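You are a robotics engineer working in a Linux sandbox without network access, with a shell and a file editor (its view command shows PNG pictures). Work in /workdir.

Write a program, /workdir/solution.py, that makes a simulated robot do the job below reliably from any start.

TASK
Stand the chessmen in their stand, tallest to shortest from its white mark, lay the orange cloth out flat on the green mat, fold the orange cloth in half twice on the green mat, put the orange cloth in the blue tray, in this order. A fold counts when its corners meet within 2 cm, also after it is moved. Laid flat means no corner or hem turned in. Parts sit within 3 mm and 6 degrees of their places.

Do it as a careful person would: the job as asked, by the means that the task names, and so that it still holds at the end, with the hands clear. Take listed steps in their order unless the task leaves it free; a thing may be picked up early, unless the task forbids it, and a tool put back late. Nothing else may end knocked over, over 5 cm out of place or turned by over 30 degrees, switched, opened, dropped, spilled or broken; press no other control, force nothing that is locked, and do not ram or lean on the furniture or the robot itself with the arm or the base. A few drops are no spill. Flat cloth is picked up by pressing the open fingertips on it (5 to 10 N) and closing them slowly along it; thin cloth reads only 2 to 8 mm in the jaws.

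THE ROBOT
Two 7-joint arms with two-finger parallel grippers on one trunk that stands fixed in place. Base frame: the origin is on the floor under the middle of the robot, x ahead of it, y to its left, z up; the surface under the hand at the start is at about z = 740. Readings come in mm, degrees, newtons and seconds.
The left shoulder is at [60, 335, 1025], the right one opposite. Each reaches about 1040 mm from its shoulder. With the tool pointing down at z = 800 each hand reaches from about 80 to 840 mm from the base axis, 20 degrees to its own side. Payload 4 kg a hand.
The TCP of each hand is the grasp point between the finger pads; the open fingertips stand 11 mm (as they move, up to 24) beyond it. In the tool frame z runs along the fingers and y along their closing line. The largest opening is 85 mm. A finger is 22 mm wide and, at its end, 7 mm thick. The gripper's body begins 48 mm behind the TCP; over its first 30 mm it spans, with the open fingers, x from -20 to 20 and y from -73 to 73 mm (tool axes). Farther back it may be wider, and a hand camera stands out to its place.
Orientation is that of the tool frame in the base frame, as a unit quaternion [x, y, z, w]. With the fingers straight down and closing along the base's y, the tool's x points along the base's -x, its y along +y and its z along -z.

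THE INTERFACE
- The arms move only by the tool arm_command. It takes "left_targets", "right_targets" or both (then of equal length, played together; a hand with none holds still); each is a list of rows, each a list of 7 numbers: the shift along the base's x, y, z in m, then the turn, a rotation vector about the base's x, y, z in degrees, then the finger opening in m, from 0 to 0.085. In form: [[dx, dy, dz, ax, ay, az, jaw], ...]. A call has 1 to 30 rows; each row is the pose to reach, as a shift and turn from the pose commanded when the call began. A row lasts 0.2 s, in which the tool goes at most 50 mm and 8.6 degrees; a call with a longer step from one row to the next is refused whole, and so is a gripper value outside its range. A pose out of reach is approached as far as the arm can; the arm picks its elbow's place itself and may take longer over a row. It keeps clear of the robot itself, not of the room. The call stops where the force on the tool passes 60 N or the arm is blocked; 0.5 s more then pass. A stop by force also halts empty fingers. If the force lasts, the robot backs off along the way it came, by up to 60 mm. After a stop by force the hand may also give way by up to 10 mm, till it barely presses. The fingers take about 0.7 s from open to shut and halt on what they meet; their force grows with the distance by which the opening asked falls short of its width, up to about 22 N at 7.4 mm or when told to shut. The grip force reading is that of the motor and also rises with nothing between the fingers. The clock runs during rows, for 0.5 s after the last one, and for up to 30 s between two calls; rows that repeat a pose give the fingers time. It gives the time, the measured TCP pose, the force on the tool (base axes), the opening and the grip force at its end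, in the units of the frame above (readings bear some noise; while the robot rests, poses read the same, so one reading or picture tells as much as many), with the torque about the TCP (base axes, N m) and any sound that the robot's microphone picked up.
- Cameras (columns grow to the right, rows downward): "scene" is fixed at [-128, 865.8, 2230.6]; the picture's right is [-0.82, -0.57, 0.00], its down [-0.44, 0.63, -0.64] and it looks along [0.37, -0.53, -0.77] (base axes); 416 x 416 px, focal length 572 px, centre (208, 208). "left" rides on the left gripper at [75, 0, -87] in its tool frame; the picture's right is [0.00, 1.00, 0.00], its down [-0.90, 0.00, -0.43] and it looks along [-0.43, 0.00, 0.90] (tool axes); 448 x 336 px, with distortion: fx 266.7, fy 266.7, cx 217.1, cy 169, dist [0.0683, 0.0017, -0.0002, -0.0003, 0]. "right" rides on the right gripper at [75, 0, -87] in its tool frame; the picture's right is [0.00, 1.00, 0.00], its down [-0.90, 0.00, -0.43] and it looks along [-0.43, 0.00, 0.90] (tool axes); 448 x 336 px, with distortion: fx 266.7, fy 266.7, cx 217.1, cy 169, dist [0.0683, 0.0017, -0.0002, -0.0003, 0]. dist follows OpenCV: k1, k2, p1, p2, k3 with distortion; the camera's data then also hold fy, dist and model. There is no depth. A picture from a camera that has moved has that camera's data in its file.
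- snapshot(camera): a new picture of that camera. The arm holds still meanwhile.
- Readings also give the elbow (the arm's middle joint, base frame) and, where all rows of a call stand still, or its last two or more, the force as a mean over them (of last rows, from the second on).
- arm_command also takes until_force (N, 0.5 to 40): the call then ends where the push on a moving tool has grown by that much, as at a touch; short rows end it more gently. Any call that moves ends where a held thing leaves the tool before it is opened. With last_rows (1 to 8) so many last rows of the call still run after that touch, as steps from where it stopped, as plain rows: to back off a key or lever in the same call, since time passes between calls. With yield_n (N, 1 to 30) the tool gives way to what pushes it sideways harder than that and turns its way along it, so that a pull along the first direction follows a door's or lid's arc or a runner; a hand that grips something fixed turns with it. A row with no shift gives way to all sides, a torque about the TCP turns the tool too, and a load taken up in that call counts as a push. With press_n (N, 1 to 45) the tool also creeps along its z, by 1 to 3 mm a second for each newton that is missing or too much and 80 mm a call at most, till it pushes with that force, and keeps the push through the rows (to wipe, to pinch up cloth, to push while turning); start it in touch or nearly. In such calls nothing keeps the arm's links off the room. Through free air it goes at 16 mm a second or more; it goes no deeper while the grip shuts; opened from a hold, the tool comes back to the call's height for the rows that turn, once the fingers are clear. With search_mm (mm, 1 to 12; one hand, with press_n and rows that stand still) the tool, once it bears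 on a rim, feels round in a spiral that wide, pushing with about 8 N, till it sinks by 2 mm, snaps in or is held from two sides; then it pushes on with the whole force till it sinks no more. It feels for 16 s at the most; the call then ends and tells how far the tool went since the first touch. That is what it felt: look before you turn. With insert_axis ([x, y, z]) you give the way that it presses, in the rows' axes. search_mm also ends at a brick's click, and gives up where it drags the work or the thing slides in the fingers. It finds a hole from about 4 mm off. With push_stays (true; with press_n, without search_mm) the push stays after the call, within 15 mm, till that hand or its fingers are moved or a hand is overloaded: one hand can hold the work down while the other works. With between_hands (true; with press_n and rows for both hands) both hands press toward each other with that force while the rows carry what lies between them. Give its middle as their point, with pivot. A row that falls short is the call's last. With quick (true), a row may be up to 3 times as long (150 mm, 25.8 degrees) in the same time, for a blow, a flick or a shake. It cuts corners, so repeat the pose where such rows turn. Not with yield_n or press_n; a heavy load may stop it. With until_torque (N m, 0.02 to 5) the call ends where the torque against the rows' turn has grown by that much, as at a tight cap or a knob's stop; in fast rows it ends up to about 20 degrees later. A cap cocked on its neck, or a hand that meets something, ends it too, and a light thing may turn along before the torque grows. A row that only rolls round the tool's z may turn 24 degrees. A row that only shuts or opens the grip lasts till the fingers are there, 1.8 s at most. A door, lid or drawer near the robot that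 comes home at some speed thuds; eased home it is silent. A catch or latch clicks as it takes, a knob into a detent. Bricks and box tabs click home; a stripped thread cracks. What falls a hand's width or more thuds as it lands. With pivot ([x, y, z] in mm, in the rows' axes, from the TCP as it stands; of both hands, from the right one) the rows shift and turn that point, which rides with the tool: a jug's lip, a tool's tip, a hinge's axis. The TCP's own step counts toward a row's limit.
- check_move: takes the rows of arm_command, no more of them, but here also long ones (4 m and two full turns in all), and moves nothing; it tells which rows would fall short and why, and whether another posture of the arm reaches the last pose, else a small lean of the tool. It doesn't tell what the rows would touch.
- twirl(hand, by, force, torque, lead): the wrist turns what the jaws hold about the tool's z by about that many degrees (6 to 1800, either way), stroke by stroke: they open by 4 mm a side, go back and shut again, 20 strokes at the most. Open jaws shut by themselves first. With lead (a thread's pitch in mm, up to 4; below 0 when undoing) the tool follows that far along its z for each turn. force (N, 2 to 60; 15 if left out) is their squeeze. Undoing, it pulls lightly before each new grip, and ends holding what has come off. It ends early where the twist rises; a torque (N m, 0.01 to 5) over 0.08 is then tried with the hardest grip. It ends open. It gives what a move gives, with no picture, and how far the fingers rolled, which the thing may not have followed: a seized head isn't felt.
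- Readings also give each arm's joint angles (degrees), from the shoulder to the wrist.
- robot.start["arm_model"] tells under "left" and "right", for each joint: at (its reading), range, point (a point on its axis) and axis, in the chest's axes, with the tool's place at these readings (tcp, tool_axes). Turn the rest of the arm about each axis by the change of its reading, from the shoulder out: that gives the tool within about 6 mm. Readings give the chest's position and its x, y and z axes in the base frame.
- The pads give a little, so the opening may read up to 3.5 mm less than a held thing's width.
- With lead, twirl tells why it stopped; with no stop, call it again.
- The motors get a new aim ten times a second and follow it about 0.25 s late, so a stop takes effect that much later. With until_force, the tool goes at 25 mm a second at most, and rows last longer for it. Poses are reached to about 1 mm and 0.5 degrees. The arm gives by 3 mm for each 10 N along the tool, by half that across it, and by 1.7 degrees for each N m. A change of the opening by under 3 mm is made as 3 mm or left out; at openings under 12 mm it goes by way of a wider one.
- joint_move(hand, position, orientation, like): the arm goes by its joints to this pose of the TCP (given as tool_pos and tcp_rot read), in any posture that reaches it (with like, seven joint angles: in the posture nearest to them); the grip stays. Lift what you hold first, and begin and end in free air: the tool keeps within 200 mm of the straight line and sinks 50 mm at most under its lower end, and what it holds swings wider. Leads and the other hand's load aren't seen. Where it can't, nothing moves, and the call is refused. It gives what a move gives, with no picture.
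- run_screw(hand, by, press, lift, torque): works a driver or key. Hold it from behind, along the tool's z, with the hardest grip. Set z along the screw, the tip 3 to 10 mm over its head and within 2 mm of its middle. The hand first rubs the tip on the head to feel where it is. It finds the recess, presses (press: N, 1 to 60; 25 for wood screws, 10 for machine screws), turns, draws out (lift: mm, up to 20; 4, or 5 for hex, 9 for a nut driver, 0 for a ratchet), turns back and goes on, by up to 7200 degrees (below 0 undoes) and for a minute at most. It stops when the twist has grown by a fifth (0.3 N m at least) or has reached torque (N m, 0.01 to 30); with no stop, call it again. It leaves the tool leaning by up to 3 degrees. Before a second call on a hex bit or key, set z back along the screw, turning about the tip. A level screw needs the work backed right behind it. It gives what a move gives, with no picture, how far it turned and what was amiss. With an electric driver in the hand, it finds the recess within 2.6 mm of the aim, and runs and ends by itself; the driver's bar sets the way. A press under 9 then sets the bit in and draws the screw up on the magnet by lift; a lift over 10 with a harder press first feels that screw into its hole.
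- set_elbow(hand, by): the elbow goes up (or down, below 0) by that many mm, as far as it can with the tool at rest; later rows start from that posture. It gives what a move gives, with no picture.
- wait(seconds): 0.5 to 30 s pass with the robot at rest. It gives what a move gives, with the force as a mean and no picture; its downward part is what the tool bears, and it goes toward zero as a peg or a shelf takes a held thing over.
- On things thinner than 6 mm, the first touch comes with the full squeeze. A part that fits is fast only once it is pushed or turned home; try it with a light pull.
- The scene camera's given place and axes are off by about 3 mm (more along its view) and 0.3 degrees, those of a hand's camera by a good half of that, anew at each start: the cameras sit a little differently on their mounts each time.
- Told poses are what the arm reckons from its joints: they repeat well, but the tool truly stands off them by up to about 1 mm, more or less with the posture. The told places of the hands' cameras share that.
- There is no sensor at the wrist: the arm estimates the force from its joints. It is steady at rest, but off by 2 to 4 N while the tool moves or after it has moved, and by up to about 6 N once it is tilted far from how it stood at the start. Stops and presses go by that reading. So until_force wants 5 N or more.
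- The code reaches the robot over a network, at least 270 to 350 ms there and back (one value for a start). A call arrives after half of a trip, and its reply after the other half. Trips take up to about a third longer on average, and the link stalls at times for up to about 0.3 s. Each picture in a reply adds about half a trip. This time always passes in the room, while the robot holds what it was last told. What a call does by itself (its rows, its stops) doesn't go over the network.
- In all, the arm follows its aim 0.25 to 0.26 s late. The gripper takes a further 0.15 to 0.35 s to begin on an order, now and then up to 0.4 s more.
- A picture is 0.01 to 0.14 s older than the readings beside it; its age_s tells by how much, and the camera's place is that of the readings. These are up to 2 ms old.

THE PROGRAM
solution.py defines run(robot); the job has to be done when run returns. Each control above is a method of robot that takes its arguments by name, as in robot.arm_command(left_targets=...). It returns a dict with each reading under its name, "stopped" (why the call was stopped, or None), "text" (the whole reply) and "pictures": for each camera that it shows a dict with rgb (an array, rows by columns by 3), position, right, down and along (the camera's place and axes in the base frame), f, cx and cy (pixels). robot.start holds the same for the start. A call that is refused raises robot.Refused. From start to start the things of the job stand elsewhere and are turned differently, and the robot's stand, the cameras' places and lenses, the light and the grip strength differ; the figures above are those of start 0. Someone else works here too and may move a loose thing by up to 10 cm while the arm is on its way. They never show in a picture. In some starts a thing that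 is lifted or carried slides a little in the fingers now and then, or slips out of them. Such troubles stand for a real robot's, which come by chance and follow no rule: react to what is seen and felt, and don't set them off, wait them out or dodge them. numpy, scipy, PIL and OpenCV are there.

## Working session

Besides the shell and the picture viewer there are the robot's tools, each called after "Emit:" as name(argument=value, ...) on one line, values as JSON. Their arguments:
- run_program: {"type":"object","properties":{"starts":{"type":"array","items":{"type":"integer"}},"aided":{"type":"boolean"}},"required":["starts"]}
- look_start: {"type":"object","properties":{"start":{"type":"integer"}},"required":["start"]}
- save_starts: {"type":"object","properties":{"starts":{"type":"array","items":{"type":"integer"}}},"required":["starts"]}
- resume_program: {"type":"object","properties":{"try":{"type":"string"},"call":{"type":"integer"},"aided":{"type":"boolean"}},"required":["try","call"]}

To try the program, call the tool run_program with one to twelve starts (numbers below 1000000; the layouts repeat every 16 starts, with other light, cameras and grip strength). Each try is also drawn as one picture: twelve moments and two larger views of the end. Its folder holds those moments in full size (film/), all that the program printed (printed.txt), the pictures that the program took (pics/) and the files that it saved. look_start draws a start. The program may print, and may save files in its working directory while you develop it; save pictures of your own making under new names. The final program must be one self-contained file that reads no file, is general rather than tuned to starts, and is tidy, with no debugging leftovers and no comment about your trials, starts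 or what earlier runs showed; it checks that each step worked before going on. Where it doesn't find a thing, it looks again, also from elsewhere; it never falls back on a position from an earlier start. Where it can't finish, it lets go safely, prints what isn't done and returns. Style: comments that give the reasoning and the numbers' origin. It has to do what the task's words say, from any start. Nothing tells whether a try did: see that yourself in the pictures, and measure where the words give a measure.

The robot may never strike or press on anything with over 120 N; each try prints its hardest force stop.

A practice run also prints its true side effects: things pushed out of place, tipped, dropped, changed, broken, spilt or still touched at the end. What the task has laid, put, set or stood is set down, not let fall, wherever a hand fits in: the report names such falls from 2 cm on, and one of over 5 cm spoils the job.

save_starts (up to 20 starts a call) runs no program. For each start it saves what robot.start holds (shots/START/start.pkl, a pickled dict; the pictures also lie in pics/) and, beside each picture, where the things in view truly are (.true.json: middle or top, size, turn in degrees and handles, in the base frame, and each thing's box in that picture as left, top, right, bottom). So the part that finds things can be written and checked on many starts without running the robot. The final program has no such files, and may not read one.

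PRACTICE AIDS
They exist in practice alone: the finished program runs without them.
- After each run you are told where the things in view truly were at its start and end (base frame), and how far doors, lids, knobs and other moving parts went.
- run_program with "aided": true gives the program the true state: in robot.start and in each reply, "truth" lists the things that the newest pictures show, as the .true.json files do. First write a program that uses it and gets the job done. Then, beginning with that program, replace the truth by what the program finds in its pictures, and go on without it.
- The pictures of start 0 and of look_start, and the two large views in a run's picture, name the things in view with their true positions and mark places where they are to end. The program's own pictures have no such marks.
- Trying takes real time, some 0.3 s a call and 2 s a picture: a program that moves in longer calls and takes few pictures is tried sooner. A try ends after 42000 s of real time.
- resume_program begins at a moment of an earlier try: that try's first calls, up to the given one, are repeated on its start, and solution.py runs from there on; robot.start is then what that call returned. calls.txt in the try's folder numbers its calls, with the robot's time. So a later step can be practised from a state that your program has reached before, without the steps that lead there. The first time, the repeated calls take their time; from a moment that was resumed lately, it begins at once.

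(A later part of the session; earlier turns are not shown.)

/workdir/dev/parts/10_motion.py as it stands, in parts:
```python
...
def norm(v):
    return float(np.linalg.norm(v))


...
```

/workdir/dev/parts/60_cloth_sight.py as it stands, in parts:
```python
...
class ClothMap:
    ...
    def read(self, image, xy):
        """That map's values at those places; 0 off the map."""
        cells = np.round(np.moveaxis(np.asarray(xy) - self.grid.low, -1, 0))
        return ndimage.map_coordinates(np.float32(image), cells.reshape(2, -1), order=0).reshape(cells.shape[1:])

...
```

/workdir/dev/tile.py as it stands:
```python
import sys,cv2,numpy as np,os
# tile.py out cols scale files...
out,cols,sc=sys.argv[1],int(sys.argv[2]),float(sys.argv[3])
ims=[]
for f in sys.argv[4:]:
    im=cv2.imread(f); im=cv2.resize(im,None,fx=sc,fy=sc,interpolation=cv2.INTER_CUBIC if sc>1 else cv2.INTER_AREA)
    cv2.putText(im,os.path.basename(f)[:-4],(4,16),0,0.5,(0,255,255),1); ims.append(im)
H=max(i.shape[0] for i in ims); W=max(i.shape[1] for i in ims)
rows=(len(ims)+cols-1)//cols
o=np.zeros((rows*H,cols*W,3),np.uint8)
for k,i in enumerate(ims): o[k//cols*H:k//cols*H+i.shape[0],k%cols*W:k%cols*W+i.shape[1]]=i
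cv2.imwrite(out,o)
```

View /workdir/dev/v.png

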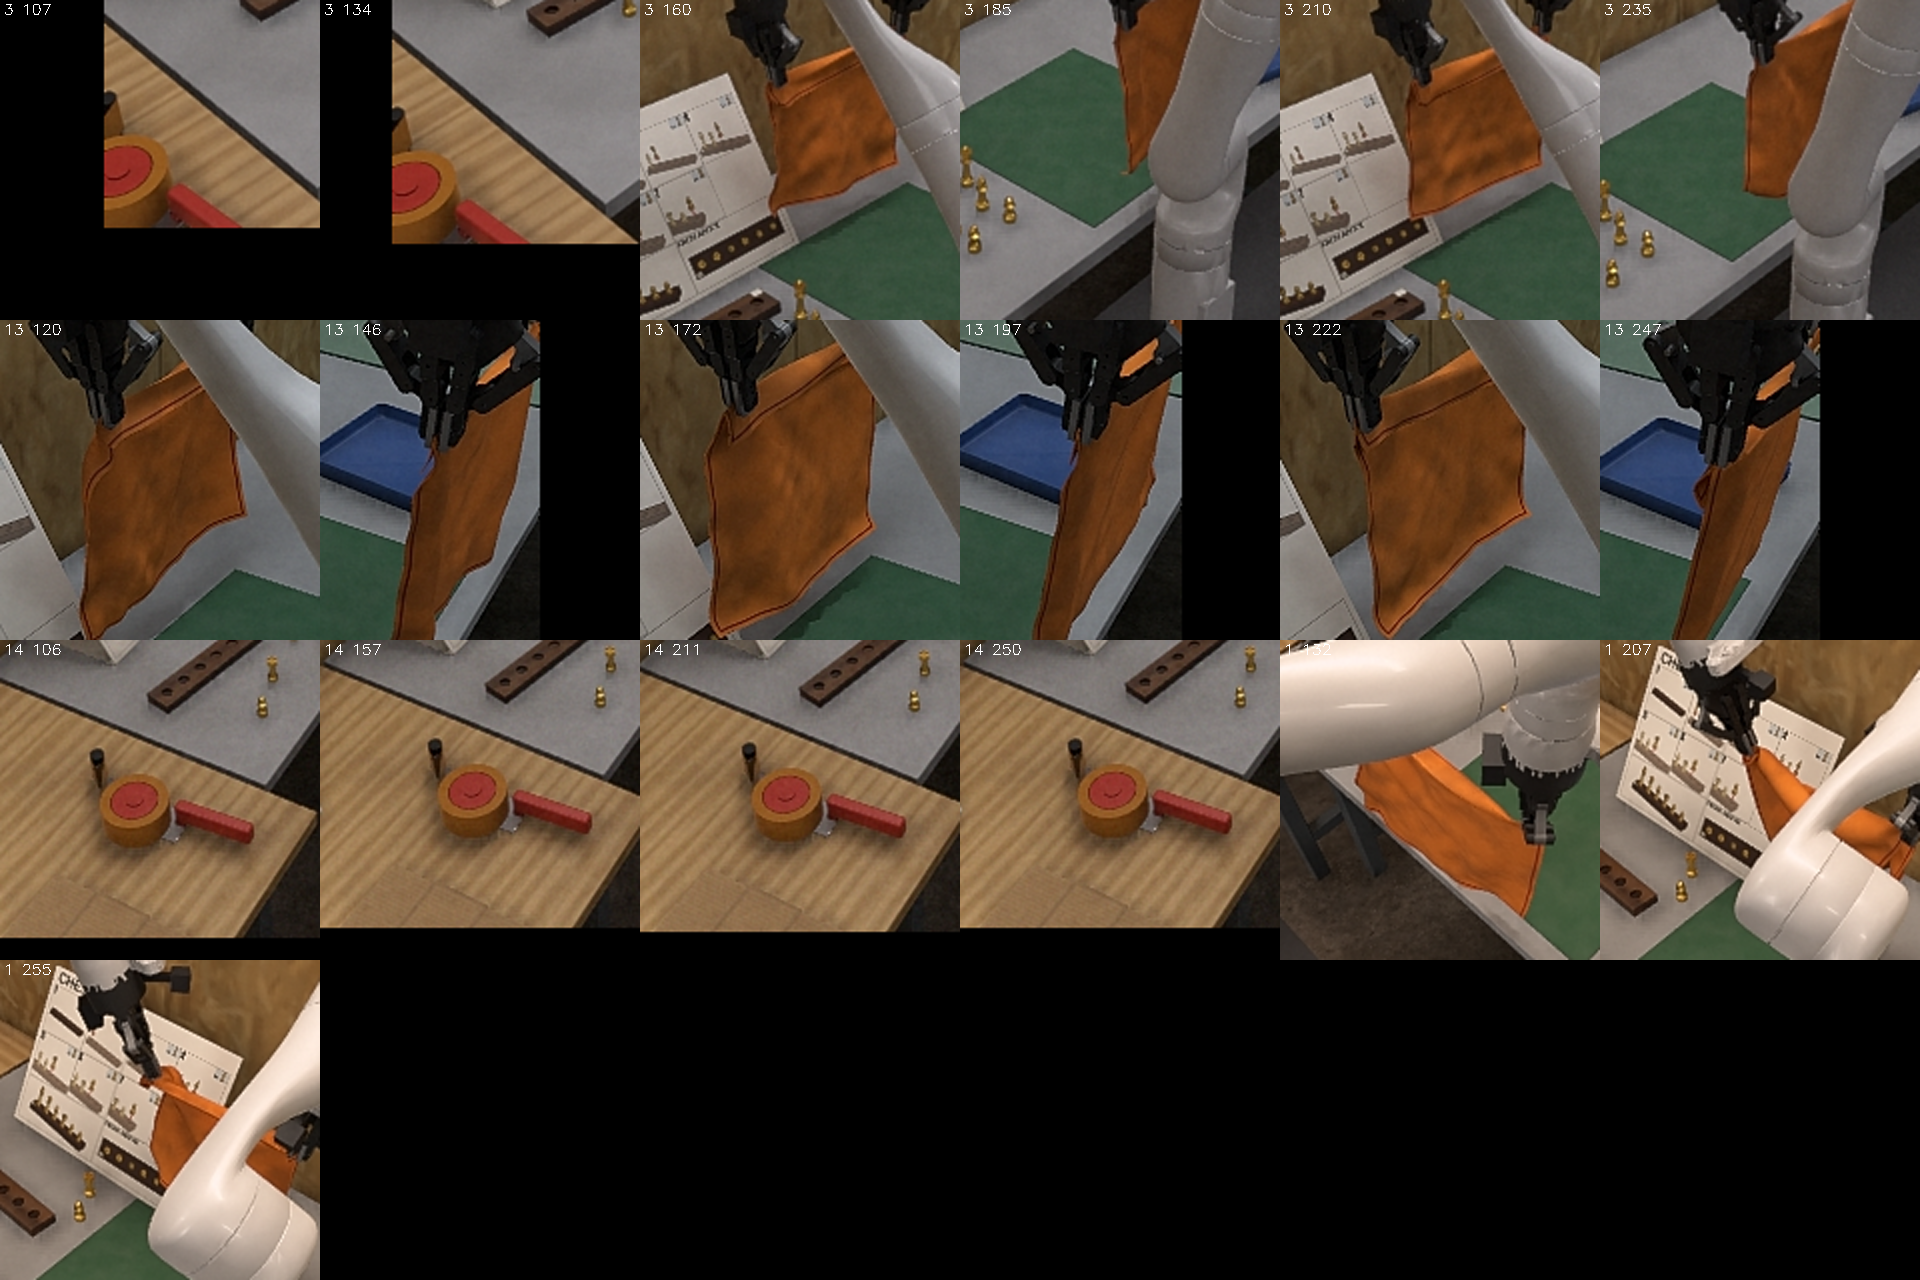

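```bash
cd /workdir; cat > dev/kites.py <<'E'
import re,glob,numpy as np,sys
for d in sorted(glob.glob(f'/workdir/runs/{sys.argv[1]}_*')):
    L=open(d+'/log.txt').read().split('\n'); R=None; holding=False
    for i,l in enumerate(L):
        m=re.search(r' r \[([-\d ]+)\] y(-?\d+).*? w([\d.]+)$',l)
        if m: R=np.array(list(map(float,m.group(1).split()))); yaw=m.group(2); holding=0.8<float(m.group(3))<13 and R[2]<830
        if l.startswith('MAP') and ' scan ' in l and holding:
            a,b=l.split('|'); T=np.array([list(map(float,x.split())) for x in re.findall(r'\[(-?\d+ +-?\d+ +-?\d+)\]',b)])
            if not len(T): continue
            D=np.linalg.norm(T[:,:2]-R[:2],axis=1); h=np.argmin(D); rel=lambda k:'HADA'[(k-h)%4]
            cs=re.findall(r'\[\[(-?\d+) +(-?\d+)\] ([\d.]+) (F?) ?e(\d+)',a)
            out=[]
            for x,y,s,f,e in cs:
                p=np.array([float(x),float(y)])
                if float(s)>0.6: out.append('%s%s %s d%.0f'%(rel(np.argmin(np.linalg.norm(T[:,:2]-p,axis=1))) if int(e)<10 else 'x',f,s,np.linalg.norm(p-R[:2])))
            nxt=next((x for x in L[i+1:] if x.startswith(('MAP','OUTL'))),'')
            took=' close ' in nxt
            res=next((x.split()[1] for x in L[i+1:] if x.startswith('OUTL')),'') if took else ''
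            lay=next((x.split()[1] for x in L[i+1:] if x.startswith(('lay ','LOOK'))),'') if took else ''
            print(d[-2:].strip('t'),l.split()[1],'yaw',yaw,'H%.0f A%.0f D%.0f A%.0f'%tuple(D[(h+np.arange(4))%4]),out,'TOOK %s %s'%(lay,res) if took else '')
E
python3 dev/kites.py 035
```

```text
0 3 yaw -45 H18 A172 D321 A107 ['DF 0.99 d324'] 
0 4 yaw 7 H16 A215 D316 A199 ['DF 0.99 d317', 'A 0.74 d213', 'A 0.71 d216'] TOOK True 0.30
0 8 yaw -45 H10 A194 D293 A125 [] 
0 9 yaw -45 H66 A194 D293 A125 [] 
0 11 yaw -45 H25 A222 D314 A180 ['DF 0.99 d318'] 
0 12 yaw -45 H40 A223 D314 A180 ['DF 0.99 d318'] 
0 14 yaw -45 H26 A149 D298 A210 [] 
0 15 yaw 6 H25 A125 D318 A164 [] 
0 16 yaw -115 H27 A168 D304 A244 ['DF 0.99 d307', 'A 0.74 d245', 'A 0.74 d167'] TOOK False 
1 4 yaw -45 H25 A203 D291 A201 ['DF 0.99 d294'] TOOK AGAIN 0.41
1 8 yaw -45 H33 A241 D341 A246 ['DF 0.99 d346', 'A 0.70 d244'] TOOK True 0.90
1 15 yaw -45 H25 A148 D314 A218 ['DF 0.99 d320', 'AF 0.80 d216'] TOOK False 
10 3 yaw -45 H16 A184 D300 A235 ['DF 0.99 d299', 'AF 0.99 d183', 'A 0.74 d232'] TOOK AGAIN 0.53
10 7 yaw -45 H25 A242 D344 A219 ['AF 0.99 d237', 'DF 0.99 d346'] TOOK False 0.36
10 12 yaw -45 H43 A95 D219 A105 ['DF 0.99 d216'] TOOK False 0.39
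10 16 yaw -45 H27 A155 D296 A194 ['DF 0.96 d302'] 
10 17 yaw 5 H28 A177 D238 A208 [] 
10 18 yaw -115 H24 A227 D301 A226 [] 
10 19 yaw -115 H44 A227 D301 A226 [] 
10 21 yaw -45 H19 A230 D307 A206 ['A 0.72 d206'] 
11 3 yaw -45 H17 A187 D261 A217 ['DF 0.99 d262', 'AF 0.99 d187', 'A 0.74 d217'] TOOK False 0.43
11 7 yaw -45 H33 A178 D300 A123 ['AF 0.63 d123'] 
11 8 yaw -45 H53 A178 D300 A123 ['AF 0.96 d124'] 
11 10 yaw -45 H24 A179 D104 A205 [] 
11 11 yaw 10 H19 A219 D285 A203 ['DF 0.72 d285'] 
11 12 yaw -115 H25 A175 D286 A214 [] 
11 13 yaw -115 H24 A175 D286 A214 [] 
11 15 yaw -45 H1 A160 D236 A136 ['DF 0.99 d237', 'A 0.74 d161', 'A 0.74 d138'] 
11 16 yaw -45 H6 A160 D236 A136 ['DF 0.99 d236', 'A 0.74 d160', 'A 0.74 d136'] 
13 4 yaw -45 H28 A199 D236 A125 ['xF 0.92 d106', 'A 0.74 d200'] 
13 5 yaw 7 H30 A192 D234 A155 ['AF 0.99 d194'] 
13 6 yaw -115 H24 A199 D298 A85 ['DF 0.99 d302'] 
13 7 yaw -115 H85 A90 D200 A298 ['AF 0.99 d302', 'AF 0.99 d83'] 
14 5 yaw -45 H20 A246 D319 A217 ['A 0.74 d248'] TOOK True 0.51
14 9 yaw -45 H24 A209 D309 A210 ['DF 0.99 d310', 'A 0.74 d212', 'A 0.74 d212'] TOOK True 0.39
14 13 yaw -45 H27 A212 D318 A212 ['DF 0.99 d320', 'A 0.74 d214', 'A 0.74 d214'] TOOK True 0.83
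2 5 yaw -45 H24 A208 D314 A225 ['DF 0.99 d313', 'AF 0.99 d205'] TOOK True 0.88
3 5 yaw -45 H29 A224 D311 A193 ['DF 0.99 d312', 'A 0.74 d223', 'x 0.69 d177'] TOOK True 0.84
4 5 yaw -45 H24 A230 D283 A158 ['DF 0.99 d286', 'AF 0.99 d230'] TOOK AGAIN 0.49
4 9 yaw -45 H26 A236 D341 A167 ['DF 0.99 d342'] 
4 10 yaw 10 H27 A249 D338 A172 ['DF 0.99 d339'] 
4 11 yaw -115 H26 A187 D353 A240 ['DF 0.99 d354', 'AF 0.61 d244'] 
4 12 yaw -115 H30 A187 D353 A241 ['AF 0.99 d243', 'DF 0.99 d354'] 
4 14 yaw -45 H12 A102 D35 A105 [] 
4 15 yaw 10 H36 A95 D58 A135 ['AF 0.99 d135'] 
4 16 yaw -115 H36 A172 D67 A155 [] 
4 17 yaw -115 H42 A174 D67 A156 [] 
4 19 yaw -45 H15 A158 D24 A145 [] 
6 3 yaw -45 H16 A164 D297 A205 ['DF 0.99 d299'] 
6 4 yaw 9 H19 A181 D283 A213 [] 
6 5 yaw -115 H18 A152 D333 A204 ['DF 0.99 d334'] 
6 6 yaw -115 H44 A153 D333 A204 ['DF 0.99 d334'] 
6 10 yaw -45 H29 A236 D345 A231 ['DF 0.99 d351', 'A 0.74 d236', 'A 0.74 d231'] TOOK True 0.93
```

```bash
cd /workdir; sed -n 22,75p runs/035_start14/log.txt | cut -c1-260; python3 dev/kites.py 033 | cut -c1-150 | head -12
```

```text
  press t115 r [833 -230 764] y-42 l17 F [-4.5 1.7 6.6] w50.8
  pinch t118 r [834 -230 767] y-42 l17 F [-2.9 0.1 6.7] w2.4
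  lifted t120 r [832 -230 786] y-42 l17 F [-2.1 0.5 -0.8] w2.4
  go t128 r [423 151 1187] y-45 l13 F [0. -0.3 -0.5] w2.4
  go t134 r [727 -143 802] y-45 l0 F [0.3 -0.1 -2.2] w2.4
  go t137 l [421 21 944] y0 l0 F [0.2 1.9 -0.1] w85.2
  go t139 l [530 21 944] y0 l0 F [0.2 -0.1 -0.9] w85.2
  go t142 l [637 21 944] y0 l0 F [0.8 0.6 -1.2] w85.2
MAP 5 scan t142 open 0.44 [[[569 48] 0.74  e1] [[578 32] 0.49  e17] [[581 23] 0.49  e27] [[469 -55] 0.33  e103] [[646 67] 0.31  e78]] | [[[570 47 746] [484 63 745] [559 -5 746] [712 -130 783]] 793.00 0.46]
  go t146 l [569 15 860] y89 l0 F [0.8 1.1 0.3] w50.4
MAP 6 close t146 open 0.22 [[[570 45] 0.74  e2] [[586 16] 0.59  e34]] | [[[570 47 746] [484 63 745] [559 -5 746] [712 -130 783]] 793.00 0.46]
  go t148 l [570 14 860] y90 l0 F [0.6 -0.2 0.3] w50.4
  go t150 l [569 14 768] y90 l0 F [0.6 1. 2.3] w50.8
  press t152 l [570 13 767] y90 l1 F [0.1 2. 6.4] w51.2
  pinch t156 l [573 11 771] y90 l1 F [4.5 1.4 7.3] w3.2
  lifted t158 l [569 13 792] y90 l0 F [1.9 -1.8 -1.1] w2.8
lay True {'left': 45.0, 'right': 135.0} 135.17 {'left': -44.5950845155636, 'right': -179.8219922365454}
  go t165 l [372 121 1073] y45 l10 F [-0.1 -0.3 -1.6] w2.4 r [372 -82 1074] y-225 l10 F [1.7 0. -2.9] w2.4
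  taut t169 l [371 140 1074] y45 l10 F [0.9 -3.2 -0.7] w2.8 r [371 -98 1073] y-225 l10 F [-0.4 3.5 -1.4] w2.4
span 225.52
  go t174 l [662 133 776] y45 l0 F [-0.3 -0.9 -0.8] w2.8 r [662 -92 776] y-226 l0 F [-2.1 2.1 -0.7] w2.4
  go t175 l [662 134 774] y45 l0 F [-2.8 0. 3.6] w2.8 r [662 -92 775] y-225 l0 F [-3.6 1.5 5.8] w2.4
  press t176 l [662 134 773] y45 l0 F [-3.2 0.1 4.2] w2.8 r [662 -92 775] y-225 l0 F [-3.6 1.4 5.8] w2.4
  parted t179 l [662 134 766] y45 l0 F [-0.9 1.9 1.1] w50.8 r [662 -93 768] y-226 l0 F [-2.1 -0.4 -2.1] w50.4
  drawn t181 l [686 133 766] y45 l0 F [-2.4 0.6 4.1] w50.8 r [686 -90 765] y-225 l0 F [-6.2 2.7 4.3] w50.8
  go t183 l [686 134 856] y45 l0 F [1.4 0.2 -0.7] w50.4 r [686 -93 856] y-226 l0 F [-0.8 2.2 -1.1] w50.4
  go t198 l [686 134 860] y45 l1 F [0. 0.2 -0.2] w50.4
  go t200 l [668 20 944] y0 l0 F [0.2 2.2 -1. ] w85.2
  go t203 l [572 21 944] y-0 l0 F [1.1 1.4 0.8] w85.2
  go t205 l [435 20 944] y-0 l0 F [0.5 1.1 -1.3] w85.2
MAP 7 scan t205 open 0.51 [[[421 176] 0.99 F e10] [[712 150] 0.99 F e2]] | [[[713 149 746] [423 166 753] [656 113 748] [663 -121 745]] 780.00 0.55]
OUTLINE 0.51 [291.8 340.5 52.3 262.7] [286] [True True False False]
  go t215 r [443 153 859] y-45 l1 F [0.5 0.9 -1.5] w50.4
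MAP 8 close t215 open 0.07 [[[423 170] 0.94 F e4]] | [[[713 149 746] [423 166 753] [656 113 748] [663 -121 745]] 780.00 0.55]
  go t217 r [448 148 860] y-43 l0 F [0.5 1.4 -2.3] w50.4
  go t220 r [446 149 767] y-43 l0 F [0.7 1.4 1. ] w50.4
  press t222 r [447 150 767] y-43 l0 F [-0.5 0.4 6. ] w50.4
  pinch t228 r [447 150 770] y-43 l0 F [-2.1 0.2 6.9] w2.8
  lifted t230 r [447 148 792] y-43 l0 F [-1.5 0.6 -1.5] w2.8
  go t234 r [422 150 1187] y-45 l13 F [-0.5 0.2 -1.1] w2.8
  go t240 r [727 -144 804] y-45 l0 F [-1.5 1.6 0.1] w2.8
  go t244 l [421 21 944] y0 l0 F [0. 1.3 -1.1] w85.2
  go t246 l [529 20 944] y-0 l0 F [0.1 0.7 -0.4] w85.2
  go t248 l [637 21 944] y-0 l0 F [0.6 1. -0.5] w85.2
MAP 9 scan t248 open 0.44 [[[491 57] 0.99 F e1] [[570 -2] 0.74  e3] [[617 37] 0.74  e2] [[572 -2] 0.30  e1] [[656 50] 0.26  e40]] | [[[619 36 747] [716 -123 780] [573 -3 746] [491 56 750]] 794.00 0.49]
  go t253 l [576 -33 861] y99 l0 F [0.8 0.9 -2. ] w50.4
MAP 10 close t253 open 0.22 [[[574 -4] 0.59  e1] [[507 -67] 0.32  e92] [[507 -72] 0.16  e95]] | [[[619 36 747] [716 -123 780] [573 -3 746] [491 56 750]] 794.00 0.49]
  go t255 l [575 -33 860] y99 l0 F [-0.2 0.2 -2.2] w50.4
  go t257 l [576 -34 767] y99 l0 F [0.5 0.3 0.6] w50.4
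  press t259 l [576 -34 767] y99 l0 F [-2.2 2.4 8.1] w51.6
  pinch t265 l [577 -35 770] y99 l0 F [0.3 0.7 6.9] w2.8
  lifted t267 l [576 -34 793] y99 l1 F [-0.2 0.9 -1.5] w2.8
lay True {'left': 45.0, 'right': 135.0} 143.83 {'left': -54.244740483368446, 'right': -180.0776485911179}
  go t275 l [371 122 1074] y45 l10 F [0.4 0.4 -1.4] w2.8 r [371 -82 1074] y-225 l10 F [-1. 0.9 -0.7] w2.4
0 3 yaw -45 H22 A164 D325 A210 ['DF 0.99 d327'] 
0 4 yaw 6 H18 A180 D304 A225 ['DF 0.99 d308'] 
0 5 yaw -115 H18 A148 D335 A218 ['DF 0.99 d337'] 
0 8 yaw -45 H29 A219 D323 A226 ['DF 0.99 d325', 'A 0.74 d220', 'A 0.74 d226'] TOOK True 
1 4 yaw -45 H20 A200 D282 A213 ['DF 0.93 d285', 'A 0.74 d213'] TOOK False 
1 8 yaw -45 H22 A239 D357 A247 ['DF 0.99 d359', 'A 0.74 d247'] TOOK False 
1 12 yaw -45 H31 A164 D285 A195 ['DF 0.99 d287', 'AF 0.99 d164'] TOOK False 
1 16 yaw -45 H50 A159 D266 A101 [] 
1 19 yaw -45 H24 A156 D272 A196 ['DF 0.99 d276', 'AF 0.98 d197'] 
14 3 yaw -45 H26 A259 D373 A256 ['DF 0.99 d378', 'A 0.71 d259'] TOOK True 
14 12 yaw -45 H24 A242 D346 A246 ['AF 0.99 d250', 'DF 0.99 d349'] TOOK False 
14 16 yaw -45 H33 A126 D293 A104 ['DF 0.99 d295'] 
```

```bash
cd /workdir; python3 dev/tile.py dev/v.png 4 1 runs/035_start14/map_00{5,7,9}_scan.jpg runs/035_start14/map_011_scan.jpg runs/035_start0/map_00{4,6}_scan.jpg runs/035_start10/map_0{07,10}_scan.jpg runs/035_start11/map_00{3,5}_scan.jpg runs/035_start6/map_0{10,12}_scan.jpg
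```

```text
(no output)
```

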